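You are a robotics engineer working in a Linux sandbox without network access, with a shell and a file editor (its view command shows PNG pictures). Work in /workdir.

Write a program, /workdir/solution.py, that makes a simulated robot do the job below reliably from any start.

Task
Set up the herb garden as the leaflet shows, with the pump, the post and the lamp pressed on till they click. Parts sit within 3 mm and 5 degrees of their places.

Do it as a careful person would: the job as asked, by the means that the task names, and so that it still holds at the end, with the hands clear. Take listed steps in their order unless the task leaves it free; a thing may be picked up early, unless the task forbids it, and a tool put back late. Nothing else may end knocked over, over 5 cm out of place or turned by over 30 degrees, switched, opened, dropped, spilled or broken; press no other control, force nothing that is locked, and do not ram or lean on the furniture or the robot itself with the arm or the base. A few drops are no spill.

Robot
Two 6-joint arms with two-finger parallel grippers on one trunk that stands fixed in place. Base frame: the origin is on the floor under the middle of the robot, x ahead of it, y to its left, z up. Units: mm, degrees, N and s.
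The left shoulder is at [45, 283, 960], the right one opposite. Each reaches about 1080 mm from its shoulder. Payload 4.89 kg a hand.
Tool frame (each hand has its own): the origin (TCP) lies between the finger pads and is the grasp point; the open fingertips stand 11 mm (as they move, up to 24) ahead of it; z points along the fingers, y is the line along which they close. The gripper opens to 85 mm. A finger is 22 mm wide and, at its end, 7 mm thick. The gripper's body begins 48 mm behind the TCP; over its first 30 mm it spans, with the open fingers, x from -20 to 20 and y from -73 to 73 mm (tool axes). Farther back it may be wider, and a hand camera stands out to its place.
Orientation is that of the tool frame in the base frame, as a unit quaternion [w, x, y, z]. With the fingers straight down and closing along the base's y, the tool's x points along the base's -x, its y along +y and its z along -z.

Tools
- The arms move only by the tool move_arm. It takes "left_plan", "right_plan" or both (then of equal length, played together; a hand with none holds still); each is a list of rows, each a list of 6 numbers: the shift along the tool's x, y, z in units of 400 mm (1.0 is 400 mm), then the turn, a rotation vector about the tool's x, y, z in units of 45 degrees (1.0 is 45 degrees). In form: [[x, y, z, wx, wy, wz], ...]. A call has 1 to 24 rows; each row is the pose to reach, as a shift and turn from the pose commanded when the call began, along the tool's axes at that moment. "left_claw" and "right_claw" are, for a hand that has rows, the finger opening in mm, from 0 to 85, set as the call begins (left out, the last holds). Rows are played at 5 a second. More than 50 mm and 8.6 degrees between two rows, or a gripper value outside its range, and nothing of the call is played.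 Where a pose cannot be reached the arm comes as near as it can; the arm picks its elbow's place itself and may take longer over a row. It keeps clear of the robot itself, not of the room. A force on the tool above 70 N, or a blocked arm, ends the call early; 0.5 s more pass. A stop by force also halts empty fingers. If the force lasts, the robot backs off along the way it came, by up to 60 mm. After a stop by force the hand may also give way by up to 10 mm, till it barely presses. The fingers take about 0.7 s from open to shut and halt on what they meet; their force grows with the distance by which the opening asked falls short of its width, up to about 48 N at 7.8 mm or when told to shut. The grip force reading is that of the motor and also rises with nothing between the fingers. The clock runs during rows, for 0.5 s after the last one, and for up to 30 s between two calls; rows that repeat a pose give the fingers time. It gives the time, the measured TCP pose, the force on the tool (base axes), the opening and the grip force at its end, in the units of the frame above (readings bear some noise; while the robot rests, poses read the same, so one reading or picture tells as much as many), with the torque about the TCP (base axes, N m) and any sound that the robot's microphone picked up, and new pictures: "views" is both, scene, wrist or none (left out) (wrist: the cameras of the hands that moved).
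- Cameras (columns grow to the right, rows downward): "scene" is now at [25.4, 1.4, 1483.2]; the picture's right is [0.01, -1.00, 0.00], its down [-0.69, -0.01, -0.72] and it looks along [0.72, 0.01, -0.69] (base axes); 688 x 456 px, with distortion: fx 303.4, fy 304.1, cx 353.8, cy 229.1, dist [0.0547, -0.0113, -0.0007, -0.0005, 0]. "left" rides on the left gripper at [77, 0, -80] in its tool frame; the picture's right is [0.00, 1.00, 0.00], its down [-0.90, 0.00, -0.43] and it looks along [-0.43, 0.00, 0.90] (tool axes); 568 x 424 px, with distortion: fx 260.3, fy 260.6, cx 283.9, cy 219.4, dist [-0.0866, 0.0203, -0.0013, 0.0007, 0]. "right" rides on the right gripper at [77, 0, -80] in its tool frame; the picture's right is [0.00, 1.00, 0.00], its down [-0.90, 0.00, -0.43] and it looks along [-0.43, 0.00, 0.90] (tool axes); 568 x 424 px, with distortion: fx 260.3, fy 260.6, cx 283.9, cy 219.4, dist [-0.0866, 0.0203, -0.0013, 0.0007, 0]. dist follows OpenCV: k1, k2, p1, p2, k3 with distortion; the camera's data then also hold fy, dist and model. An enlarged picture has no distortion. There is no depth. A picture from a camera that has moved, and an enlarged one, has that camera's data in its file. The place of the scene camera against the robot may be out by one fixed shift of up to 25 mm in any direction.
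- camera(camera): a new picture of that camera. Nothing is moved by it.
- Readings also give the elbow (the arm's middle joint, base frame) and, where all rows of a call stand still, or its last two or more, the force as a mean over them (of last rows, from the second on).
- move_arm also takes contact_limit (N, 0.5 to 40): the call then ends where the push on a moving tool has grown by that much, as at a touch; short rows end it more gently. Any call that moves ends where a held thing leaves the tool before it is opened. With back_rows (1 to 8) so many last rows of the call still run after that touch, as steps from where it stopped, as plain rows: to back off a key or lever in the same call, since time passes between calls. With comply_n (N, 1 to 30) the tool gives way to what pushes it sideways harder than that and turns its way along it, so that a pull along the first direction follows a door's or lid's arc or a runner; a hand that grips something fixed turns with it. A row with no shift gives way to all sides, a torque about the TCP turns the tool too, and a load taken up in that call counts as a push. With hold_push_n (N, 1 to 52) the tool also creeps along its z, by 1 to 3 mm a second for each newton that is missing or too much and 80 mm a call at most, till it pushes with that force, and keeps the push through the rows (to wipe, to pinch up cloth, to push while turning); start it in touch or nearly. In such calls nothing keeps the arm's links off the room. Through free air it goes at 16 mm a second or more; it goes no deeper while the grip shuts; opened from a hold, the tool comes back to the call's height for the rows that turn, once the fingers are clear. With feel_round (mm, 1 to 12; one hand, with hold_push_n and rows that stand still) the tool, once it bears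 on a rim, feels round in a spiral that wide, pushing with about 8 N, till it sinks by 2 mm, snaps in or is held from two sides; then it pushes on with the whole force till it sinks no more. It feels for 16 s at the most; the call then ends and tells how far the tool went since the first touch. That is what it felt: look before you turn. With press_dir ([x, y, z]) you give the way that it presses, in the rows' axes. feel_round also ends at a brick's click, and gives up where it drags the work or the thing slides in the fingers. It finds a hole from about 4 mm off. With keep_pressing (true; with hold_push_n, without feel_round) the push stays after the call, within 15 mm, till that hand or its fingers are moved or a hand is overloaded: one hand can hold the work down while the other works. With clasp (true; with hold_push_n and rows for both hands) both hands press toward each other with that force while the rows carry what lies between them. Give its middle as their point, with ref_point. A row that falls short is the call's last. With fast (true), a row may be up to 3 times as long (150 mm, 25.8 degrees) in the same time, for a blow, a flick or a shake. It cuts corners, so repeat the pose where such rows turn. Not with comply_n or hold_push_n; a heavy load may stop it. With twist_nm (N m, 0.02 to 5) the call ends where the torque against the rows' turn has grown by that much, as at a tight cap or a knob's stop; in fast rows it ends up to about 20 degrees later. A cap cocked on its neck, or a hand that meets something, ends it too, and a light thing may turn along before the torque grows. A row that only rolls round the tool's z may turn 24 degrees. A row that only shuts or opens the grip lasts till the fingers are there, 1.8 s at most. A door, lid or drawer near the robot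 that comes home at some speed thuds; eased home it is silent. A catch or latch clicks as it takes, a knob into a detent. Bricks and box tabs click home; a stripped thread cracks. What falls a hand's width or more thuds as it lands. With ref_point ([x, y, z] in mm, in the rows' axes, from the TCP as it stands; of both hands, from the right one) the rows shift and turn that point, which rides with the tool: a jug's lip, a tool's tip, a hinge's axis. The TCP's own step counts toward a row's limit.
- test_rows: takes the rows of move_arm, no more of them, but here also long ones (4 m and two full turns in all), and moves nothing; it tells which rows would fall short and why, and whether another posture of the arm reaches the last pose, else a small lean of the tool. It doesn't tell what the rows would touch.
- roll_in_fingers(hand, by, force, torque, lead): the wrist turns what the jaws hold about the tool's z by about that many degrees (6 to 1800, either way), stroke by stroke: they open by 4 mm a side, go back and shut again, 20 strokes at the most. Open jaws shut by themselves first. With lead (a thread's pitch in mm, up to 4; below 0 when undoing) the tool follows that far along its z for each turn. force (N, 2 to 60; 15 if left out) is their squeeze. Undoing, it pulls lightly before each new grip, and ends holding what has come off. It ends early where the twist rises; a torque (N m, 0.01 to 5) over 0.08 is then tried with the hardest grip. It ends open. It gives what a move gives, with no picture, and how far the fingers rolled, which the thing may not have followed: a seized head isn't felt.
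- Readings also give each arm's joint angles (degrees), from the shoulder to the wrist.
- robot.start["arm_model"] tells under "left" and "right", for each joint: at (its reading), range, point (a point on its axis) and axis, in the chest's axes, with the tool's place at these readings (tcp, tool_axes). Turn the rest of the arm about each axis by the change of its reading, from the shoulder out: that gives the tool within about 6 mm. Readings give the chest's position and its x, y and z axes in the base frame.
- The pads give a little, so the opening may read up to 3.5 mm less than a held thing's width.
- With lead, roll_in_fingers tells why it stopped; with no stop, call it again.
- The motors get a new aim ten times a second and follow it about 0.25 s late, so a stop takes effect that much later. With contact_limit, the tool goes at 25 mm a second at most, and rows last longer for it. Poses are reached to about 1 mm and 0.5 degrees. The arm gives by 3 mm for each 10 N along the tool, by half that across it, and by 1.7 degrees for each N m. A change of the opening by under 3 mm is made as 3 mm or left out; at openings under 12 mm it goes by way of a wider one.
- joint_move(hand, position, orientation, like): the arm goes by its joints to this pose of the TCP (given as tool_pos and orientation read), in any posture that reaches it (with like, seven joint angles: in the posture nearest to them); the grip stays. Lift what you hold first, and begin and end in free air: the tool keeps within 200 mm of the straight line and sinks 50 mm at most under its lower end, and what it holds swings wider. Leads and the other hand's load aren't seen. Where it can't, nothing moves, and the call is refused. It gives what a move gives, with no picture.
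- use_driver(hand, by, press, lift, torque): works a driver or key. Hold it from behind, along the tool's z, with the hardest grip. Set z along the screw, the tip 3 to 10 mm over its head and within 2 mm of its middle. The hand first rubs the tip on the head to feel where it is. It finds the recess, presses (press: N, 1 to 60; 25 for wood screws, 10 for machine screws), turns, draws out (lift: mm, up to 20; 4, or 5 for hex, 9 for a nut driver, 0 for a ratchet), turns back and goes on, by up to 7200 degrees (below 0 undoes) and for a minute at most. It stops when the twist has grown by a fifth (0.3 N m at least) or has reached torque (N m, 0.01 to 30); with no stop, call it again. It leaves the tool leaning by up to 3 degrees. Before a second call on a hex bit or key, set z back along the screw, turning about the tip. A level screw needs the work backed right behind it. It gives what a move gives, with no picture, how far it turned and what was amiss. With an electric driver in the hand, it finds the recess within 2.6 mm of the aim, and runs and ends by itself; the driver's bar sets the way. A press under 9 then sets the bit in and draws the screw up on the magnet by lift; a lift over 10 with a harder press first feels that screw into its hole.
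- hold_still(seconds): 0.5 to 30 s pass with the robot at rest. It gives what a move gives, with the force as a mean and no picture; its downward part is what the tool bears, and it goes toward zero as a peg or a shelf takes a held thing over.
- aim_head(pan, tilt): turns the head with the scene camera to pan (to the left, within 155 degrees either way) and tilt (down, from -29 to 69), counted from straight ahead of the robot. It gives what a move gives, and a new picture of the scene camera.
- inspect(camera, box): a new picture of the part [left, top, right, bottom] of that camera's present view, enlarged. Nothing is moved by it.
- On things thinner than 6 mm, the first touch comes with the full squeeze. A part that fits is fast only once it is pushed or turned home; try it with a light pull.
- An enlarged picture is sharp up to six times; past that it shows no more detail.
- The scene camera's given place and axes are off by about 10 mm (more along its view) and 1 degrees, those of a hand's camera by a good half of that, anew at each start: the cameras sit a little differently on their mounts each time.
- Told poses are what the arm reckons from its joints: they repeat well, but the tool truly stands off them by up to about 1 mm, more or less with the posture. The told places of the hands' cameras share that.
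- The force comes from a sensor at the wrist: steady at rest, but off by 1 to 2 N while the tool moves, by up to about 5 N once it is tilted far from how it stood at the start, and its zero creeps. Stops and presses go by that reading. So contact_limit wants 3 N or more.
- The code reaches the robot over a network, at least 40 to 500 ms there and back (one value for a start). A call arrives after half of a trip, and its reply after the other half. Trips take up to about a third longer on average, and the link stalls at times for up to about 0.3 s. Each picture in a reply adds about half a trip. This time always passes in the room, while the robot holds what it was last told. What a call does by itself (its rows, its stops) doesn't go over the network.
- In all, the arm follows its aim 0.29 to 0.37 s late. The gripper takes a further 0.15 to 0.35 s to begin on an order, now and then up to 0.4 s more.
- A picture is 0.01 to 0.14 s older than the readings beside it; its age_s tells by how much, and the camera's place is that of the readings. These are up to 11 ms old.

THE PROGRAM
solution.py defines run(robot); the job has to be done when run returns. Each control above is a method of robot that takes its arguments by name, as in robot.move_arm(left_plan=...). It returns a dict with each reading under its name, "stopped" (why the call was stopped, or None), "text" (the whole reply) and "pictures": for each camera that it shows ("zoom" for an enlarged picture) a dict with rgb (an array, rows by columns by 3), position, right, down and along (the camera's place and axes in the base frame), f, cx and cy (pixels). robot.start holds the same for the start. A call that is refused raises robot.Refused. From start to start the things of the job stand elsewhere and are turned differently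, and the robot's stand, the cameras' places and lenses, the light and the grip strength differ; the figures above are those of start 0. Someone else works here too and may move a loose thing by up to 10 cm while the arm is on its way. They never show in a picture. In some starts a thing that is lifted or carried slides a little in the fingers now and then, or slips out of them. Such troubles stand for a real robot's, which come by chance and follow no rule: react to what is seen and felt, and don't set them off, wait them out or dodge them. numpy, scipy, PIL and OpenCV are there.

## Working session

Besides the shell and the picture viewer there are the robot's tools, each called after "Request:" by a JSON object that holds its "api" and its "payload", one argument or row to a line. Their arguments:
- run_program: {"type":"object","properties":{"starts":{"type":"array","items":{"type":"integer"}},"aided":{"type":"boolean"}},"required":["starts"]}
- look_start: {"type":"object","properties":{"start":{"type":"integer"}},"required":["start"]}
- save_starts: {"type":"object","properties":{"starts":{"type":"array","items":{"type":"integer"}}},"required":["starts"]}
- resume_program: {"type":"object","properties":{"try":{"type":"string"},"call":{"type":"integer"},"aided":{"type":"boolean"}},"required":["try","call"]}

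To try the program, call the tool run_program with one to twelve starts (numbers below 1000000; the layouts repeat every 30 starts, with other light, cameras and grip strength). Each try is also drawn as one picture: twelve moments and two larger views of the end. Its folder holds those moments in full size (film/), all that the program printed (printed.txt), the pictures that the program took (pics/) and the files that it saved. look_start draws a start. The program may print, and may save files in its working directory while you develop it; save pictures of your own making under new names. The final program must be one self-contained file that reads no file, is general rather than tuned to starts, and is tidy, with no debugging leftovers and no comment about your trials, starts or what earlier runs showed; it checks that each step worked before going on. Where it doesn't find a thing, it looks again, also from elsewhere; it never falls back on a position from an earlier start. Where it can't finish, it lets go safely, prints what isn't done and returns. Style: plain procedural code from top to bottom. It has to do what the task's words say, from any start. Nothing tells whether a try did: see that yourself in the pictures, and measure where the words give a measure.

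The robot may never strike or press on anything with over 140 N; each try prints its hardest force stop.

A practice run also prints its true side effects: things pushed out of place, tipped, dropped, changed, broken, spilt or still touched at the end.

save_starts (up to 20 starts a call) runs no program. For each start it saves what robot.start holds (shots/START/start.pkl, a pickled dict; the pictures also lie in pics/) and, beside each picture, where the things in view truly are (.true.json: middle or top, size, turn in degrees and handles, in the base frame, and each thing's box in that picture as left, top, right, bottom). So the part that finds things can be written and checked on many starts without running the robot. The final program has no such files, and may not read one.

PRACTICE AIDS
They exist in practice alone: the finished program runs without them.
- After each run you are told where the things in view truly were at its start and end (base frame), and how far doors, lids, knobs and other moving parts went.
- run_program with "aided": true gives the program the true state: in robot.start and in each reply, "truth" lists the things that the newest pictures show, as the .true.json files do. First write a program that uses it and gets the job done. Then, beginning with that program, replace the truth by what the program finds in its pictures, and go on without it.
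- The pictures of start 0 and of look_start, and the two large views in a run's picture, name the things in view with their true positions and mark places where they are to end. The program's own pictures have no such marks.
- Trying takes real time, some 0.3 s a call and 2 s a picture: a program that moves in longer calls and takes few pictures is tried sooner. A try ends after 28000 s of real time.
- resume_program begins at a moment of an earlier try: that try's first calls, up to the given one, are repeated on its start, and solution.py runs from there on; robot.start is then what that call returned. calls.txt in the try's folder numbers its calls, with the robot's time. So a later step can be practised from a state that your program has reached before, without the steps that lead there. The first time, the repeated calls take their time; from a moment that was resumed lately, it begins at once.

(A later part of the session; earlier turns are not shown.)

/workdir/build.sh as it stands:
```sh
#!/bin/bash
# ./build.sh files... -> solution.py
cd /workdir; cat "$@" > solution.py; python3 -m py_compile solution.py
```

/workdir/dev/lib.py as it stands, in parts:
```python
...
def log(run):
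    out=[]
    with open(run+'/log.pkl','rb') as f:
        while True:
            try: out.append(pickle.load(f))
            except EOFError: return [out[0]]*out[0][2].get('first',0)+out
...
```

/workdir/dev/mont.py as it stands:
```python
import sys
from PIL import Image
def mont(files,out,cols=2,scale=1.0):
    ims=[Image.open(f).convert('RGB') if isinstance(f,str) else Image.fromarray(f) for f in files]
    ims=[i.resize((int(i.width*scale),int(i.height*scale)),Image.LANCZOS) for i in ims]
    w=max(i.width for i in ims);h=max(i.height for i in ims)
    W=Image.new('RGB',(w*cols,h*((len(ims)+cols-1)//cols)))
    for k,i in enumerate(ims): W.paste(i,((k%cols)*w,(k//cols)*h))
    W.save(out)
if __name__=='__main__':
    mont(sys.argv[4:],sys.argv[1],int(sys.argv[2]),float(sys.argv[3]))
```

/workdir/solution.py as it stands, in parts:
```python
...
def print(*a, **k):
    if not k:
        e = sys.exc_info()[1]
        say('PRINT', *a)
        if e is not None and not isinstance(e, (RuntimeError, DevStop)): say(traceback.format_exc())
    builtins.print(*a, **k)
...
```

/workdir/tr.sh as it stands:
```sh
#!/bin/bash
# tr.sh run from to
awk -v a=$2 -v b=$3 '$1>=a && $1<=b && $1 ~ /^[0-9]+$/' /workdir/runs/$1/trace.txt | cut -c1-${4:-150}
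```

Request:
{"api": "resume_program", "payload": {
  "try": "033_start127",
  "call": 354,
  "aided": true
}}

```text
start 127: the program ran to its end; ended at 1016 s after 70 calls; force stops 0; side effects: none; picture: runs/040_start127/film.png
truly, at the start (base frame, mm): garden tank middle [764.0, 62.0, 777.0], turned 21.0 degrees; planting deck middle [729.0, 396.0, 756.0], turned -81.0 degrees; green pod basket middle [675.0, -122.0, 764.0], turned -90.0 degrees; peat plug middle [730.0, -122.0, 767.0], turned -90.0 degrees; pod dome middle [792.0, -122.0, 765.0], turned -90.0 degrees; green pod basket middle [607.0, -185.0, 759.0], turned -16.0 degrees; peat plug middle [730.0, -176.0, 767.0], turned -90.0 degrees; pod dome middle [792.0, -176.0, 765.0], turned -90.0 degrees; green pod basket middle [604.0, -248.0, 759.0], turned 66.0 degrees; peat plug middle [730.0, -230.0, 767.0], turned -90.0 degrees; pod dome middle [873.0, -168.0, 765.0], turned 124.0 degrees; yellow pod basket middle [941.0, -143.0, 759.0], turned -161.0 degrees; peat plug middle [730.0, -284.0, 767.0], turned -90.0 degrees; pod dome middle [603.0, -315.0, 747.0], turned -36.0 degrees; yellow pod basket middle [675.0, -338.0, 764.0], turned -90.0 degrees; peat plug middle [663.0, -387.0, 762.0], turned 99.0 degrees
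truly, at the end (base frame, mm): garden tank middle [767.0, 59.0, 777.0], turned 22.0 degrees; planting deck middle [772.0, 46.0, 831.0], turned 22.0 degrees; green pod basket middle [843.0, 100.0, 810.0], turned 117.0 degrees; peat plug middle [743.0, 6.0, 817.0], turned -83.0 degrees; pod dome middle [704.0, 71.0, 850.0], turned -31.0 degrees; green pod basket middle [684.0, 36.0, 810.0], turned 4.0 degrees; peat plug middle [843.0, 100.0, 817.0], turned 104.0 degrees; pod dome middle [796.0, 82.0, 846.0], turned 99.0 degrees; green pod basket middle [762.0, 68.0, 810.0], turned 43.0 degrees; peat plug middle [822.0, 37.0, 817.0], turned 52.0 degrees; pod dome middle [683.0, 36.0, 846.0], turned 145.0 degrees; yellow pod basket middle [743.0, 5.0, 810.0], turned -156.0 degrees; peat plug middle [763.0, 68.0, 817.0], turned -69.0 degrees; pod dome middle [742.0, 5.0, 846.0], turned -15.0 degrees; yellow pod basket middle [822.0, 38.0, 810.0], turned -142.0 degrees; peat plug middle [684.0, 37.0, 817.0], turned 133.0 degrees
Stopped, as there is no room under the lamp to fit a part anew. Not fitted: dome, dome.
cpu 20
```

```bash
cd /workdir; ./tr.sh 040_start127 374 460 150
```

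```text
374  891   =clasp True <941.3 389.3 780.5 y-6.0 t179.7> F[-0.1  0.   0.3] w32.0 g42
375  893  =pick True 
375  893  insert left lamp None
378  903    =fit_load 0.56 lamp<-75.6 0.8 7.0 y89.5 t179.8>
379  906   =line_up <743.2 116.3 1012.1 y111.6 t179.9> 
380  908   =lower 4.54 <743.1 116.3 1016.6 y111.6 t179.4> F[-0.1 -0.2 -1.4] w32.0 g42
381  910   =press None <743.3 116.8 1014.0 y111.8 t179.2> F[-1.2  1.4 11.3] w32.0 g43
381  910      ! move_arm stopped= [array([ 743.4,  116.4, 1012.9])] heard=snap
382  912   =press None <743.4 116.4 1012.9 y111.5 t179.4> F[-2.8  2.  20.7] w32.0 g43
383  915   =press None <743.3 116.7 1013.0 y111.5 t179.1> F[-0.3  0.5  0.5] w32.0 g43
384  918  =release <771.9 46.6 1007.1 y22.0 t1.1> <743.5 115.6 1067.0 y111.5 t179.8> F[-0.4 -0.6 -0.5] w42.3 g0
384  918  =tick_off None fit lamp True
384  918 review
384  918  measure_garden right
392  935   =fit_garden True <772.6 46.1 824.1 y21.9 t0.2> s0.73
392  935  =measure_garden [pic pic pic] 
392  935  =shows True dome n3 s0.82 [-1.1  0.5 -0.2 -0.  -0.1  0. ]
392  935  =shows False dome n3 s0.38 [ 1.3  0.8  0.5 -0.   0.  -0. ]
393  935   =shows False dome n1 s0.32 [ 0.8  0.9  0.7 -0.1  0.  -0. ]
397  943   =fit_garden True <773.1 46.1 823.9 y21.9 t0.2> s0.70
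397  943   =shows False dome n2 s0.27 [ 1.2 -0.   0.3  0.   0.1 -0. ]
397  943  =sits False 
397  943  =shows False dome n3 s0.17 [ 0.5  0.7  0.5 -0.   0.   0. ]
398  943   =shows False dome n1 s0.11 [-0.1  0.  -0.1 -0.  -0.  -0. ]
402  950   =fit_garden True <773.1 46.3 824.3 y22.0 t0.2> s0.74
402  950   =shows False dome n2 s0.22 [ 0.3  0.3  0.1 -0.   0.  -0. ]
402  950  =sits False 
402  950  =shows True dome n3 s0.70 [-1.  -0.  -0.3  0.  -0.1 -0. ]
402  950  =shows True dome n3 s0.76 [-0.2  0.  -0.3 -0.   0.  -0. ]
402  950  =shows True cap n3 s0.85 [-0.2  0.5 -0.4 -0.  -0.1  0. ]
402  950  astray right dome [0 24] 3
402  950   search right dome [763.6  68.1 829.3]
409  964    =list_parts None [dome<710.2 90.5 848.5 y74.3 t91.4>]
416  984    =list_parts None [dome<796.6 86.2 861.2 y180.0 t178.1> dome<702.6 61.6 849.6 y89.4 t88.8>]
416  984  =astray True 
416  984  astray right dome [85 24] 3
416  984   search right dome [842.5  99.9 829.4]
423 1005    =list_parts None [dome<796.8 82.3 863.9 y-180.0 t179.0> dome<698.5 89.7 850.4 y-71.3 t82.8>]
423 1005  =astray True 
423 1005 =review False 
423 1005 PRINT Stopped, as there is no room under the lamp to fit a part anew. Not fitted: dome, dome.
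425 1016 PRINT cpu 20
```

```bash
cd /workdir; export OMP_NUM_THREADS=1; python3 - <<'E'
exec(open('/workdir/dev/lib.py').read())
for r in ('039_start178','040_start127'):
    L=log('/workdir/runs/'+r); seen={}
    for n,kw,d in L:
        for t in d.get('truth') or []:
            if any(k in t['name'] for k in('tank','lamp','stopper','pump')): seen[t['name']]=t
    for k,t in seen.items(): print(r,k,t.get('centre'),t.get('turn'))
E
./build.sh src/*.py; cp solution.py dev/sol_041.py; awk 'length>120' solution.py | wc -l; python3 -m pyflakes solution.py 2>&1 | head; diff dev/sol_036.py solution.py
```

```text
039_start178 garden tank [812.0, -24.0, 777.0] None
040_start127 garden tank [767.0, 59.0, 777.0] None
0
python3.13: No module named pyflakes
1356c1356
<             list_parts([without(p, known('post')) for p in pictures], kind, low, high)
---
>             list_parts([without(p, known('post', 'lamp')) for p in pictures], kind, low, high)
1422c1422
<     clear = [without(p, known('post')) for p in pictures]
---
>     clear = [without(p, known('post', 'lamp')) for p in pictures]
1447a1448
>     aim = (0, 50, 80) if posts and not known('lamp', fitted=True) else (0, 0, 0)
1450c1451
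<         pictures = look(hand, apply(where(name), posts * np.array([0, 50, 80])), distance, 1.4 * distance, 2 + posts)
---
>         pictures = look(hand, apply(where(name), aim), distance, 1.4 * distance, 2 + posts)
1657a1659,1666
> def hops(kind, attempt):
>     """Small shifts at which a thing that has met a rim is lowered anew, the nearest first."""
>     if kind == 'lamp':      # feeling round on top of the post would rock the whole garden
>         steps = sorted(grid((0, -2, 2), range(-3, 4), [0]), key=lambda step: np.hypot(.8 * step[0], step[1] + .2))
>         return steps[1:] @ where('tank')[:3, :3].T
>     return ring(0, 1.2 + attempt, 6)[:, :3] if attempt else []
> 
> 
1666c1675
<         if seat < height < np.inf and kind in ('pump', 'deck', 'cap', 'lamp'):
---
>         if seat < height < np.inf and kind in ('pump', 'deck', 'cap'):
1669,1670c1678,1679
<         elif attempt:
<             for hop in ring(0, 1.2 + attempt, 6)[:, :3]:
---
>         else:
>             for hop in hops(kind, attempt):
1863c1872,1873
< REVIEWED = [('plug', HOLES[0]), ('dome', HOLES[0]), ('post', None), ('lamp', None)]     # these begin with a review
---
> FINISH = ('finish', None)
> REVIEWED = [('plug', HOLES[0]), ('dome', HOLES[0]), ('post', None), ('lamp', None), FINISH]     # a review comes first
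1954c1964
<     pictures, count = measure_garden('right'), len(DONE)
---
>     pictures, count = [without(p, known('lamp')) for p in measure_garden('right')], len(DONE)
2019c2029
<     """Take the steps in their order."""
---
>     """Take the steps in their order, and look the garden over at the end."""
2021,2024c2031,2035
<         kind, hole = next(step for step in STEPS if step not in DONE)
<         if ready_for(kind, hole):
<             fit(kind, hole)
<         if len(DONE) == len(STEPS):
---
>         step = next(step for step in STEPS + [FINISH] if step not in DONE)
>         ready = ready_for(*step)
>         if step == FINISH:
>             if not ready:
>                 raise RuntimeError('there is no room under the lamp to fit a part anew')
2025a2037,2038
>         if ready:
>             fit(*step)
```

Request:
{"api": "run_program", "payload": {
  "starts": [192,193,194,195,196,197,198,199,200,201,202,203]
}}

```text
start 192: the program ran to its end; ended at 1024 s after 430 calls; force stops 0; side effects: none; picture: runs/041_start192/film.png
truly, at the start (base frame, mm): garden tank middle [815.0, 73.0, 777.0], turned 8.0 degrees; planting deck middle [739.0, 432.0, 756.0], turned -84.0 degrees; green pod basket middle [725.0, -122.0, 764.0], turned -90.0 degrees; peat plug middle [941.0, -388.0, 762.0], turned 138.0 degrees; pod dome middle [842.0, -122.0, 765.0], turned -90.0 degrees; green pod basket middle [653.0, -211.0, 759.0], turned 174.0 degrees; peat plug middle [975.0, -191.0, 762.0], turned 4.0 degrees; pod dome middle [842.0, -176.0, 765.0], turned -90.0 degrees; green pod basket middle [725.0, -284.0, 764.0], turned -90.0 degrees; peat plug middle [661.0, -305.0, 762.0], turned 146.0 degrees; pod dome middle [842.0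, -230.0, 765.0], turned -90.0 degrees; yellow pod basket middle [657.0, -156.0, 759.0], turned 173.0 degrees; peat plug middle [780.0, -284.0, 767.0], turned -90.0 degrees; pod dome middle [842.0, -284.0, 765.0], turned -90.0 degrees; yellow pod basket middle [682.0, -362.0, 759.0], turned 98.0 degrees; peat plug middle [780.0, -338.0, 767.0], turned -90.0 degrees
truly, at the end (base frame, mm): garden tank middle [811.0, 69.0, 777.0], turned 8.0 degrees; planting deck middle [812.0, 56.0, 831.0], turned 8.0 degrees; green pod basket middle [892.0, 91.0, 810.0], turned -84.0 degrees; peat plug middle [808.0, 80.0, 817.0], turned 170.0 degrees; pod dome middle [773.0, 25.0, 846.0], turned -82.0 degrees; green pod basket middle [724.0, 68.0, 810.0], turned -163.0 degrees; peat plug middle [858.0, 36.0, 817.0], turned 126.0 degrees; pod dome middle [809.0, 79.0, 846.0], turned -67.0 degrees; green pod basket middle [809.0, 79.0, 810.0], turned -172.0 degrees; peat plug middle [725.0, 68.0, 818.0], turned 167.0 degrees; pod dome middle [725.0, 67.0, 846.0], turned -67.0 degrees; yellow pod basket middle [774.0, 24.0, 810.0], turned 180.0 degrees; peat plug middle [893.0, 91.0, 817.0], turned 143.0 degrees; pod dome middle [893.0, 91.0, 846.0], turned -67.0 degrees; yellow pod basket middle [858.0, 36.0, 810.0], turned 2.0 degrees; peat plug middle [773.0, 24.0, 817.0], turned -67.0 degrees
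The herb garden is set up.

start 193: the program ran to its end; ended at 952 s after 394 calls; force stops 0; side effects: none; picture: runs/041_start193/film.png
truly, at the start (base frame, mm): garden tank middle [742.0, -24.0, 777.0], turned 87.0 degrees; planting deck middle [685.0, 295.0, 756.0], turned -91.0 degrees; green pod basket middle [675.0, -222.0, 764.0], turned -90.0 degrees; peat plug middle [796.0, -490.0, 762.0], turned -178.0 degrees; pod dome middle [792.0, -222.0, 765.0], turned -90.0 degrees; green pod basket middle [675.0, -330.0, 764.0], turned -90.0 degrees; peat plug middle [964.0, -294.0, 762.0], turned -87.0 degrees; pod dome middle [862.0, -287.0, 765.0], turned 91.0 degrees; green pod basket middle [675.0, -384.0, 764.0], turned -90.0 degrees; peat plug middle [730.0, -330.0, 767.0], turned -90.0 degrees; pod dome middle [792.0, -330.0, 765.0], turned -90.0 degrees; yellow pod basket middle [621.0, -239.0, 759.0], turned -61.0 degrees; peat plug middle [952.0, -236.0, 762.0], turned -75.0 degrees; pod dome middle [816.0, -411.0, 765.0], turned -31.0 degrees; yellow pod basket middle [695.0, -488.0, 759.0], turned -7.0 degrees; peat plug middle [628.0, -481.0, 762.0], turned 125.0 degrees
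truly, at the end (base frame, mm): garden tank middle [741.0, -21.0, 777.0], turned 86.0 degrees; planting deck middle [755.0, -22.0, 831.0], turned 86.0 degrees; green pod basket middle [726.0, -105.0, 810.0], turned -78.0 degrees; peat plug middle [737.0, 65.0, 817.0], turned -140.0 degrees; pod dome middle [725.0, -106.0, 846.0], turned -78.0 degrees; green pod basket middle [730.0, -20.0, 810.0], turned -63.0 degrees; peat plug middle [779.0, -65.0, 817.0], turned -80.0 degrees; pod dome middle [778.0, -65.0, 846.0], turned 102.0 degrees; green pod basket middle [736.0, 65.0, 810.0], turned -46.0 degrees; peat plug middle [783.0, 20.0, 817.0], turned -64.0 degrees; pod dome middle [737.0, 64.0, 846.0], turned -63.0 degrees; yellow pod basket middle [778.0, -65.0, 810.0], turned -51.0 degrees; peat plug middle [731.0, -20.0, 817.0], turned -64.0 degrees; pod dome middle [730.0, -20.0, 846.0], turned -4.0 degrees; yellow pod basket middle [783.0, 20.0, 810.0], turned 33.0 degrees; peat plug middle [726.0, -105.0, 817.0], turned 158.0 degrees
The herb garden is set up.

start 194: the program ran to its end; ended at 1335 s after 498 calls; force stops 0; side effects: none; picture: runs/041_start194/film.png
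truly, at the start (base frame, mm): garden tank middle [812.0, 54.0, 777.0], turned -177.0 degrees; planting deck middle [742.0, 306.0, 756.0], turned -84.0 degrees; green pod basket middle [677.0, -140.0, 759.0], turned 67.0 degrees; peat plug middle [780.0, -172.0, 767.0], turned -90.0 degrees; pod dome middle [842.0, -172.0, 765.0], turned -90.0 degrees; green pod basket middle [725.0, -280.0, 764.0], turned -90.0 degrees; peat plug middle [665.0, -283.0, 762.0], turned 53.0 degrees; pod dome middle [842.0, -226.0, 765.0], turned -90.0 degrees; green pod basket middle [725.0, -334.0, 764.0], turned -90.0 degrees; peat plug middle [780.0, -280.0, 767.0], turned -90.0 degrees; pod dome middle [842.0, -280.0, 765.0], turned -90.0 degrees; yellow pod basket middle [670.0, -201.0, 759.0], turned 136.0 degrees; peat plug middle [965.0, -243.0, 762.0], turned 108.0 degrees; pod dome middle [667.0, -346.0, 747.0], turned 101.0 degrees; yellow pod basket middle [711.0, -434.0, 759.0], turned 82.0 degrees; peat plug middle [780.0, -388.0, 767.0], turned -90.0 degrees
truly, at the end (base frame, mm): garden tank middle [810.0, 33.0, 777.0], turned -177.0 degrees; planting deck middle [810.0, 47.0, 831.0], turned -177.0 degrees; green pod basket middle [896.0, 27.0, 810.0], turned 70.0 degrees; peat plug middle [851.0, 76.0, 817.0], turned 123.0 degrees; pod dome middle [725.0, 18.0, 846.0], turned -70.0 degrees; green pod basket middle [725.0, 19.0, 810.0], turned -72.0 degrees; peat plug middle [896.0, 28.0, 817.0], turned 67.0 degrees; pod dome middle [811.0, 24.0, 846.0], turned -72.0 degrees; green pod basket middle [811.0, 23.0, 810.0], turned -86.0 degrees; peat plug middle [811.0, 24.0, 817.0], turned -72.0 degrees; pod dome middle [850.0, 75.0, 846.0], turned -72.0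 degrees; yellow pod basket middle [851.0, 76.0, 810.0], turned 3.0 degrees; peat plug middle [766.0, 72.0, 817.0], turned 122.0 degrees; pod dome middle [896.0, 28.0, 846.0], turned 2.0 degrees; yellow pod basket middle [766.0, 71.0, 810.0], turned 116.0 degrees; peat plug middle [725.0, 19.0, 817.0], turned -53.0 degrees
Trying again, as the plug has slipped out of the right hand
Trying again, as the cap has slipped out of the right hand
The herb garden is set up.

start 195: the program ran to its end; ended at 929 s after 401 calls; force stops 0; side effects: none; picture: runs/041_start195/film.png
truly, at the start (base frame, mm): garden tank middle [829.0, 79.0, 777.0], turned -94.0 degrees; planting deck middle [762.0, 396.0, 756.0], turned -86.0 degrees; green pod basket middle [676.0, -106.0, 759.0], turned -102.0 degrees; peat plug middle [780.0, -122.0, 767.0], turned -90.0 degrees; pod dome middle [842.0, -122.0, 765.0], turned -90.0 degrees; green pod basket middle [725.0, -230.0, 764.0], turned -90.0 degrees; peat plug middle [780.0, -176.0, 767.0], turned -90.0 degrees; pod dome middle [842.0, -176.0, 765.0], turned -90.0 degrees; green pod basket middle [658.0, -311.0, 759.0], turned -163.0 degrees; peat plug middle [683.0, -160.0, 762.0], turned 95.0 degrees; pod dome middle [842.0, -230.0, 765.0], turned -90.0 degrees; yellow pod basket middle [664.0, -242.0, 759.0], turned -31.0 degrees; peat plug middle [982.0, -184.0, 762.0], turned -174.0 degrees; pod dome middle [842.0, -284.0, 765.0], turned -90.0 degrees; yellow pod basket middle [725.0, -338.0, 764.0], turned -90.0 degrees; peat plug middle [675.0, -385.0, 762.0], turned 67.0 degrees
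truly, at the end (base frame, mm): garden tank middle [768.0, 78.0, 777.0], turned -95.0 degrees; planting deck middle [754.0, 79.0, 831.0], turned -95.0 degrees; green pod basket middle [771.0, -7.0, 810.0], turned -91.0 degrees; peat plug middle [730.0, 124.0, 817.0], turned -79.0 degrees; pod dome middle [771.0, -7.0, 846.0], turned -79.0 degrees; green pod basket middle [778.0, 77.0, 810.0], turned -65.0 degrees; peat plug middle [771.0, -6.0, 817.0], turned -78.0 degrees; pod dome middle [785.0, 163.0, 846.0], turned 20.0 degrees; green pod basket middle [785.0, 162.0, 810.0], turned 87.0 degrees; peat plug middle [778.0, 77.0, 817.0], turned 95.0 degrees; pod dome middle [778.0, 77.0, 846.0], turned -94.0 degrees; yellow pod basket middle [731.0, 124.0, 810.0], turned -9.0 degrees; peat plug middle [724.0, 39.0, 817.0], turned -158.0 degrees; pod dome middle [731.0, 123.0, 846.0], turned -64.0 degrees; yellow pod basket middle [724.0, 39.0, 810.0], turned -65.0 degrees; peat plug middle [784.0, 163.0, 817.0], turned 100.0 degrees
The herb garden is set up.

start 196: the program ran to its end; ended at 1031 s after 432 calls; force stops 0; side effects: none; picture: runs/041_start196/film.png
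truly, at the start (base frame, mm): garden tank middle [896.0, 85.0, 777.0], turned -23.0 degrees; planting deck middle [760.0, 419.0, 756.0], turned -81.0 degrees; green pod basket middle [680.0, -102.0, 759.0], turned 143.0 degrees; peat plug middle [780.0, -122.0, 767.0], turned -90.0 degrees; pod dome middle [842.0, -122.0, 765.0], turned -90.0 degrees; green pod basket middle [725.0, -230.0, 764.0], turned -90.0 degrees; peat plug middle [780.0, -176.0, 767.0], turned -90.0 degrees; pod dome middle [842.0, -176.0, 765.0], turned -90.0 degrees; green pod basket middle [660.0, -241.0, 759.0], turned 63.0 degrees; peat plug middle [780.0, -230.0, 767.0], turned -90.0 degrees; pod dome middle [918.0, -176.0, 765.0], turned -161.0 degrees; yellow pod basket middle [725.0, -176.0, 764.0], turned -90.0 degrees; peat plug middle [650.0, -291.0, 762.0], turned 44.0 degrees; pod dome middle [842.0, -284.0, 765.0], turned -90.0 degrees; yellow pod basket middle [678.0, -345.0, 759.0], turned -55.0 degrees; peat plug middle [810.0, -388.0, 762.0], turned 177.0 degrees
truly, at the end (base frame, mm): garden tank middle [827.0, 45.0, 777.0], turned 6.0 degrees; planting deck middle [829.0, 31.0, 831.0], turned 6.0 degrees; green pod basket middle [826.0, 55.0, 810.0], turned 45.0 degrees; peat plug middle [910.0, 64.0, 817.0], turned 126.0 degrees; pod dome middle [826.0, 54.0, 846.0], turned 171.0 degrees; green pod basket middle [910.0, 64.0, 810.0], turned -69.0 degrees; peat plug middle [873.0, 10.0, 817.0], turned 141.0 degrees; pod dome middle [741.0, 46.0, 846.0], turned -69.0 degrees; green pod basket middle [741.0, 46.0, 810.0], turned 84.0 degrees; peat plug middle [789.0, 1.0, 817.0], turned -68.0 degrees; pod dome middle [873.0, 11.0, 846.0], turned -154.0 degrees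; yellow pod basket middle [873.0, 10.0, 810.0], turned -85.0 degrees; peat plug middle [742.0, 46.0, 817.0], turned 68.0 degrees; pod dome middle [910.0, 64.0, 846.0], turned -39.0 degrees; yellow pod basket middle [789.0, 1.0, 810.0], turned -34.0 degrees; peat plug middle [826.0, 54.0, 818.0], turned -59.0 degrees
Trying again, as the pump has slipped out of the right hand
The herb garden is set up.

start 197: the program ran to its end; ended at 976 s after 410 calls; force stops 0; side effects: none; picture: runs/041_start197/film.png
truly, at the start (base frame, mm): garden tank middle [807.0, 37.0, 777.0], turned 163.0 degrees; planting deck middle [719.0, 357.0, 756.0], turned -93.0 degrees; green pod basket middle [627.0, -130.0, 759.0], turned -122.0 degrees; peat plug middle [730.0, -172.0, 767.0], turned -90.0 degrees; pod dome middle [792.0, -172.0, 765.0], turned -90.0 degrees; green pod basket middle [675.0, -280.0, 764.0], turned -90.0 degrees; peat plug middle [610.0, -204.0, 762.0], turned 65.0 degrees; pod dome middle [792.0, -226.0, 765.0], turned -90.0 degrees; green pod basket middle [675.0, -334.0, 764.0], turned -90.0 degrees; peat plug middle [730.0, -280.0, 767.0], turned -90.0 degrees; pod dome middle [606.0, -269.0, 747.0], turned 97.0 degrees; yellow pod basket middle [675.0, -226.0, 764.0], turned -90.0 degrees; peat plug middle [609.0, -344.0, 762.0], turned -57.0 degrees; pod dome middle [727.0, -227.0, 765.0], turned 96.0 degrees; yellow pod basket middle [675.0, -388.0, 764.0], turned -90.0 degrees; peat plug middle [730.0, -388.0, 767.0], turned -90.0 degrees
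truly, at the end (base frame, mm): garden tank middle [765.0, 35.0, 777.0], turned 163.0 degrees; planting deck middle [769.0, 48.0, 831.0], turned 162.0 degrees; green pod basket middle [843.0, -1.0, 810.0], turned 142.0 degrees; peat plug middle [737.0, 86.0, 817.0], turned -78.0 degrees; pod dome middle [818.0, 61.0, 846.0], turned 27.0 degrees; green pod basket middle [681.0, 51.0, 810.0], turned -64.0 degrees; peat plug middle [762.0, 26.0, 817.0], turned 68.0 degrees; pod dome middle [680.0, 52.0, 846.0], turned -63.0 degrees; green pod basket middle [762.0, 25.0, 810.0], turned -16.0 degrees; peat plug middle [817.0, 60.0, 817.0], turned -167.0 degrees; pod dome middle [843.0, -1.0, 846.0], turned 110.0 degrees; yellow pod basket middle [818.0, 60.0, 810.0], turned -168.0 degrees; peat plug middle [843.0, -1.0, 817.0], turned -28.0 degrees; pod dome middle [762.0, 25.0, 846.0], turned 124.0 degrees; yellow pod basket middle [736.0, 86.0, 810.0], turned -45.0 degrees; peat plug middle [680.0, 51.0, 817.0], turned -46.0 degrees
The herb garden is set up.

start 198: the program ran to its end; ended at 1152 s after 438 calls; force stops 0; side effects: none; picture: runs/041_start198/film.png
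truly, at the start (base frame, mm): garden tank middle [825.0, 93.0, 777.0], turned 35.0 degrees; planting deck middle [736.0, 431.0, 756.0], turned -89.0 degrees; green pod basket middle [675.0, -122.0, 764.0], turned -90.0 degrees; peat plug middle [746.0, -78.0, 762.0], turned 77.0 degrees; pod dome middle [792.0, -122.0, 765.0], turned -90.0 degrees; green pod basket middle [608.0, -244.0, 759.0], turned 24.0 degrees; peat plug middle [931.0, -190.0, 762.0], turned -15.0 degrees; pod dome middle [792.0, -176.0, 765.0], turned -90.0 degrees; green pod basket middle [675.0, -284.0, 764.0], turned -90.0 degrees; peat plug middle [730.0, -230.0, 767.0], turned -90.0 degrees; pod dome middle [728.0, -151.0, 765.0], turned -6.0 degrees; yellow pod basket middle [675.0, -176.0, 764.0], turned -90.0 degrees; peat plug middle [730.0, -284.0, 767.0], turned -90.0 degrees; pod dome middle [606.0, -156.0, 747.0], turned -52.0 degrees; yellow pod basket middle [675.0, -338.0, 764.0], turned -90.0 degrees; peat plug middle [882.0, -379.0, 762.0], turned 70.0 degrees
truly, at the end (base frame, mm): garden tank middle [766.0, 90.0, 777.0], turned 35.0 degrees; planting deck middle [773.0, 79.0, 831.0], turned 35.0 degrees; green pod basket middle [761.0, 98.0, 810.0], turned -56.0 degrees; peat plug middle [824.0, 83.0, 817.0], turned -25.0 degrees; pod dome middle [830.0, 147.0, 846.0], turned 125.0 degrees; green pod basket middle [830.0, 147.0, 810.0], turned 46.0 degrees; peat plug middle [755.0, 33.0, 817.0], turned 5.0 degrees; pod dome middle [755.0, 34.0, 846.0], turned -70.0 degrees; green pod basket middle [691.0, 49.0, 810.0], turned -72.0 degrees; peat plug middle [830.0, 148.0, 817.0], turned -70.0 degrees; pod dome middle [761.0, 98.0, 846.0], turned -31.0 degrees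; yellow pod basket middle [824.0, 82.0, 810.0], turned 47.0 degrees; peat plug middle [692.0, 50.0, 817.0], turned -71.0 degrees; pod dome middle [691.0, 49.0, 846.0], turned -32.0 degrees; yellow pod basket middle [754.0, 33.0, 810.0], turned -55.0 degrees; peat plug middle [761.0, 98.0, 818.0], turned 172.0 degrees
Trying again, as the right hand cannot bring the green to its place
The herb garden is set up.

start 199: the program ran to its end; ended at 1003 s after 410 calls; force stops 0; side effects: none; picture: runs/041_start199/film.png
truly, at the start (base frame, mm): garden tank middle [827.0, 100.0, 777.0], turned 17.0 degrees; planting deck middle [738.0, 446.0, 756.0], turned -95.0 degrees; green pod basket middle [634.0, -105.0, 759.0], turned -40.0 degrees; peat plug middle [750.0, -122.0, 767.0], turned -90.0 degrees; pod dome middle [861.0, -123.0, 765.0], turned -179.0 degrees; green pod basket middle [695.0, -230.0, 764.0], turned -90.0 degrees; peat plug middle [750.0, -176.0, 767.0], turned -90.0 degrees; pod dome middle [958.0, -145.0, 747.0], turned -131.0 degrees; green pod basket middle [695.0, -284.0, 764.0], turned -90.0 degrees; peat plug middle [628.0, -317.0, 762.0], turned -78.0 degrees; pod dome middle [602.0, -185.0, 747.0], turned 135.0 degrees; yellow pod basket middle [695.0, -176.0, 764.0], turned -90.0 degrees; peat plug middle [750.0, -284.0, 767.0], turned -90.0 degrees; pod dome middle [809.0, -229.0, 765.0], turned 123.0 degrees; yellow pod basket middle [679.0, -385.0, 759.0], turned 96.0 degrees; peat plug middle [794.0, -76.0, 762.0], turned -55.0 degrees
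truly, at the end (base frame, mm): garden tank middle [807.0, 81.0, 777.0], turned 16.0 degrees; planting deck middle [811.0, 67.0, 831.0], turned 16.0 degrees; green pod basket middle [885.0, 114.0, 810.0], turned -175.0 degrees; peat plug middle [885.0, 114.0, 817.0], turned -74.0 degrees; pod dome middle [777.0, 30.0, 846.0], turned -163.0 degrees; green pod basket middle [804.0, 91.0, 810.0], turned 14.0 degrees; peat plug middle [778.0, 29.0, 817.0], turned -73.0 degrees; pod dome middle [723.0, 65.0, 846.0], turned -115.0 degrees; green pod basket middle [723.0, 65.0, 810.0], turned -61.0 degrees; peat plug middle [723.0, 66.0, 817.0], turned -43.0 degrees; pod dome middle [804.0, 91.0, 846.0], turned 46.0 degrees; yellow pod basket middle [860.0, 54.0, 810.0], turned -77.0 degrees; peat plug middle [804.0, 91.0, 817.0], turned -178.0 degrees; pod dome middle [885.0, 114.0, 846.0], turned 139.0 degrees; yellow pod basket middle [777.0, 30.0, 810.0], turned 124.0 degrees; peat plug middle [860.0, 55.0, 817.0], turned 163.0 degrees
The herb garden is set up.

start 200: the program ran to its end; ended at 1226 s after 451 calls; force stops 0; side effects: none; picture: runs/041_start200/film.png
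truly, at the start (base frame, mm): garden tank middle [831.0, -9.0, 777.0], turned -177.0 degrees; planting deck middle [721.0, 341.0, 756.0], turned -90.0 degrees; green pod basket middle [675.0, -172.0, 764.0], turned -90.0 degrees; peat plug middle [730.0, -172.0, 767.0], turned -90.0 degrees; pod dome middle [792.0, -172.0, 765.0], turned -90.0 degrees; green pod basket middle [675.0, -280.0, 764.0], turned -90.0 degrees; peat plug middle [730.0, -226.0, 767.0], turned -90.0 degrees; pod dome middle [847.0, -230.0, 765.0], turned -95.0 degrees; green pod basket middle [675.0, -334.0, 764.0], turned -90.0 degrees; peat plug middle [730.0, -280.0, 767.0], turned -90.0 degrees; pod dome middle [979.0, -241.0, 747.0], turned 176.0 degrees; yellow pod basket middle [606.0, -365.0, 759.0], turned -81.0 degrees; peat plug middle [606.0, -222.0, 762.0], turned -17.0 degrees; pod dome middle [792.0, -334.0, 765.0], turned -90.0 degrees; yellow pod basket middle [706.0, -434.0, 759.0], turned -98.0 degrees; peat plug middle [730.0, -388.0, 767.0], turned -90.0 degrees
truly, at the end (base frame, mm): garden tank middle [771.0, 10.0, 777.0], turned -177.0 degrees; planting deck middle [771.0, 24.0, 831.0], turned -177.0 degrees; green pod basket middle [857.0, 5.0, 810.0], turned -89.0 degrees; peat plug middle [811.0, 52.0, 817.0], turned -177.0 degrees; pod dome middle [857.0, 4.0, 846.0], turned 168.0 degrees; green pod basket middle [772.0, 0.0, 810.0], turned -73.0 degrees; peat plug middle [727.0, 48.0, 817.0], turned -72.0 degrees; pod dome middle [687.0, -5.0, 846.0], turned -78.0 degrees; green pod basket middle [687.0, -5.0, 810.0], turned -57.0 degrees; peat plug middle [687.0, -4.0, 817.0], turned -72.0 degrees; pod dome middle [811.0, 51.0, 846.0], turned -174.0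 degrees; yellow pod basket middle [812.0, 51.0, 810.0], turned -140.0 degrees; peat plug middle [858.0, 5.0, 817.0], turned 3.0 degrees; pod dome middle [772.0, 0.0, 846.0], turned -42.0 degrees; yellow pod basket middle [727.0, 47.0, 810.0], turned -66.0 degrees; peat plug middle [773.0, 0.0, 817.0], turned -57.0 degrees
The herb garden is set up.

start 201: the program ran to its end; ended at 1112 s after 483 calls; force stops 0; side effects: none; picture: runs/041_start201/film.png
truly, at the start (base frame, mm): garden tank middle [857.0, 74.0, 777.0], turned -87.0 degrees; planting deck middle [739.0, 398.0, 756.0], turned -88.0 degrees; green pod basket middle [725.0, -122.0, 764.0], turned -90.0 degrees; peat plug middle [780.0, -122.0, 767.0], turned -90.0 degrees; pod dome middle [842.0, -122.0, 765.0], turned -90.0 degrees; green pod basket middle [660.0, -200.0, 759.0], turned -136.0 degrees; peat plug middle [780.0, -176.0, 767.0], turned -90.0 degrees; pod dome middle [842.0, -176.0, 765.0], turned -90.0 degrees; green pod basket middle [651.0, -269.0, 759.0], turned 41.0 degrees; peat plug middle [727.0, -176.0, 767.0], turned -144.0 degrees; pod dome middle [842.0, -230.0, 765.0], turned -90.0 degrees; yellow pod basket middle [675.0, -135.0, 759.0], turned 178.0 degrees; peat plug middle [780.0, -284.0, 767.0], turned -90.0 degrees; pod dome middle [982.0, -188.0, 747.0], turned -25.0 degrees; yellow pod basket middle [725.0, -338.0, 764.0], turned -90.0 degrees; peat plug middle [948.0, -388.0, 762.0], turned 34.0 degrees
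truly, at the end (base frame, mm): garden tank middle [775.0, 75.0, 777.0], turned -87.0 degrees; planting deck middle [761.0, 74.0, 831.0], turned -87.0 degrees; green pod basket middle [790.0, -10.0, 810.0], turned -90.0 degrees; peat plug middle [736.0, 30.0, 817.0], turned -69.0 degrees; pod dome middle [789.0, -10.0, 846.0], turned -87.0 degrees; green pod basket middle [782.0, 160.0, 810.0], turned 95.0 degrees; peat plug middle [789.0, -10.0, 817.0], turned -72.0 degrees; pod dome middle [781.0, 161.0, 846.0], turned 108.0 degrees; green pod basket middle [785.0, 75.0, 810.0], turned 57.0 degrees; peat plug middle [734.0, 116.0, 817.0], turned -133.0 degrees; pod dome middle [785.0, 76.0, 846.0], turned -87.0 degrees; yellow pod basket middle [733.0, 116.0, 810.0], turned -163.0 degrees; peat plug middle [786.0, 75.0, 817.0], turned -28.0 degrees; pod dome middle [737.0, 31.0, 846.0], turned -12.0 degrees; yellow pod basket middle [737.0, 30.0, 810.0], turned -54.0 degrees; peat plug middle [782.0, 161.0, 817.0], turned 70.0 degrees
The herb garden is set up.

start 202: the program ran to its end; ended at 973 s after 423 calls; force stops 0; side effects: none; picture: runs/041_start202/film.png
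truly, at the start (base frame, mm): garden tank middle [836.0, 1.0, 777.0], turned 173.0 degrees; planting deck middle [745.0, 331.0, 756.0], turned -96.0 degrees; green pod basket middle [635.0, -177.0, 759.0], turned -158.0 degrees; peat plug middle [626.0, -473.0, 762.0], turned -116.0 degrees; pod dome middle [792.0, -222.0, 765.0], turned -90.0 degrees; green pod basket middle [607.0, -259.0, 759.0], turned 25.0 degrees; peat plug middle [730.0, -276.0, 767.0], turned -90.0 degrees; pod dome middle [792.0, -276.0, 765.0], turned -90.0 degrees; green pod basket middle [675.0, -384.0, 764.0], turned -90.0 degrees; peat plug middle [612.0, -314.0, 762.0], turned 164.0 degrees; pod dome middle [676.0, -314.0, 765.0], turned -53.0 degrees; yellow pod basket middle [935.0, -288.0, 759.0], turned -73.0 degrees; peat plug middle [608.0, -362.0, 762.0], turned 31.0 degrees; pod dome middle [792.0, -384.0, 765.0], turned -90.0 degrees; yellow pod basket middle [675.0, -438.0, 764.0], turned -90.0 degrees; peat plug middle [691.0, -488.0, 762.0], turned 163.0 degrees
truly, at the end (base frame, mm): garden tank middle [771.0, -1.0, 777.0], turned 173.0 degrees; planting deck middle [773.0, 12.0, 831.0], turned 173.0 degrees; green pod basket middle [854.0, -23.0, 810.0], turned 103.0 degrees; peat plug middle [854.0, -22.0, 817.0], turned 171.0 degrees; pod dome middle [855.0, -23.0, 846.0], turned -7.0 degrees; green pod basket middle [770.0, -12.0, 810.0], turned 63.0 degrees; peat plug middle [818.0, 32.0, 817.0], turned -68.0 degrees; pod dome middle [686.0, -1.0, 846.0], turned -67.0 degrees; green pod basket middle [686.0, -1.0, 810.0], turned -51.0 degrees; peat plug middle [686.0, -1.0, 817.0], turned -172.0 degrees; pod dome middle [771.0, -11.0, 846.0], turned -15.0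 degrees; yellow pod basket middle [818.0, 32.0, 810.0], turned -52.0 degrees; peat plug middle [771.0, -11.0, 817.0], turned 52.0 degrees; pod dome middle [818.0, 33.0, 846.0], turned -67.0 degrees; yellow pod basket middle [734.0, 43.0, 810.0], turned -50.0 degrees; peat plug middle [735.0, 43.0, 817.0], turned -160.0 degrees
The herb garden is set up.

start 203: the program ran to its end; ended at 1123 s after 446 calls; force stops 0; side effects: none; picture: runs/041_start203/film.png
truly, at the start (base frame, mm): garden tank middle [803.0, 122.0, 777.0], turned 179.0 degrees; planting deck middle [726.0, 434.0, 756.0], turned -91.0 degrees; green pod basket middle [725.0, -122.0, 764.0], turned -90.0 degrees; peat plug middle [779.0, -81.0, 762.0], turned -118.0 degrees; pod dome middle [887.0, -2.0, 747.0], turned -163.0 degrees; green pod basket middle [725.0, -230.0, 764.0], turned -90.0 degrees; peat plug middle [1002.0, -194.0, 762.0], turned -91.0 degrees; pod dome middle [842.0, -176.0, 765.0], turned -90.0 degrees; green pod basket middle [725.0, -284.0, 764.0], turned -90.0 degrees; peat plug middle [670.0, -150.0, 762.0], turned 69.0 degrees; pod dome middle [655.0, -252.0, 747.0], turned -37.0 degrees; yellow pod basket middle [725.0, -176.0, 764.0], turned -90.0 degrees; peat plug middle [780.0, -284.0, 767.0], turned -90.0 degrees; pod dome middle [942.0, -184.0, 765.0], turned -8.0 degrees; yellow pod basket middle [697.0, -389.0, 759.0], turned 40.0 degrees; peat plug middle [676.0, -331.0, 762.0], turned -12.0 degrees
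truly, at the end (base frame, mm): garden tank middle [803.0, 123.0, 777.0], turned 178.0 degrees; planting deck middle [804.0, 137.0, 831.0], turned 178.0 degrees; green pod basket middle [888.0, 111.0, 810.0], turned 120.0 degrees; peat plug middle [846.0, 162.0, 817.0], turned -107.0 degrees; pod dome middle [761.0, 164.0, 846.0], turned 148.0 degrees; green pod basket middle [802.0, 113.0, 810.0], turned 131.0 degrees; peat plug middle [761.0, 164.0, 817.0], turned -63.0 degrees; pod dome middle [803.0, 113.0, 846.0], turned 163.0 degrees; green pod basket middle [718.0, 115.0, 810.0], turned -61.0 degrees; peat plug middle [718.0, 115.0, 817.0], turned 79.0 degrees; pod dome middle [888.0, 111.0, 846.0], turned -159.0 degrees; yellow pod basket middle [846.0, 162.0, 810.0], turned -80.0 degrees; peat plug middle [887.0, 112.0, 817.0], turned 148.0 degrees; pod dome middle [846.0, 162.0, 846.0], turned 3.0 degrees; yellow pod basket middle [762.0, 164.0, 810.0], turned 85.0 degrees; peat plug middle [802.0, 113.0, 817.0], turned 11.0 degrees
The herb garden is set up.
```

```bash
cd /workdir; cmp solution.py runs/041_start192/solution.py && echo same; python3 - <<'E'
import glob,cv2,numpy as np
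for half in (0,1):
    rows=[]
    for r in sorted(glob.glob('/workdir/runs/041_*'))[6*half:6*half+6]:
        fs=sorted(glob.glob(r+'/pics/*zoom.png'))[-3:]
        ims=[cv2.resize(cv2.imread(f),(426,318),interpolation=cv2.INTER_AREA) for f in fs]
        e=cv2.imread(sorted(glob.glob(r+'/film/*.png'))[-1]); h,w=e.shape[:2]
        ims.append(cv2.resize(e[int(.24*h):int(.62*h),int(.38*w):int(.70*w)],(426,318),interpolation=cv2.INTER_CUBIC))
        rows.append(cv2.putText(np.hstack(ims),r[-3:],(5,28),0,1,(0,0,255),2))
    cv2.imwrite('/workdir/v/e%d.png'%half,np.vstack(rows))
E
```

```text
same
```

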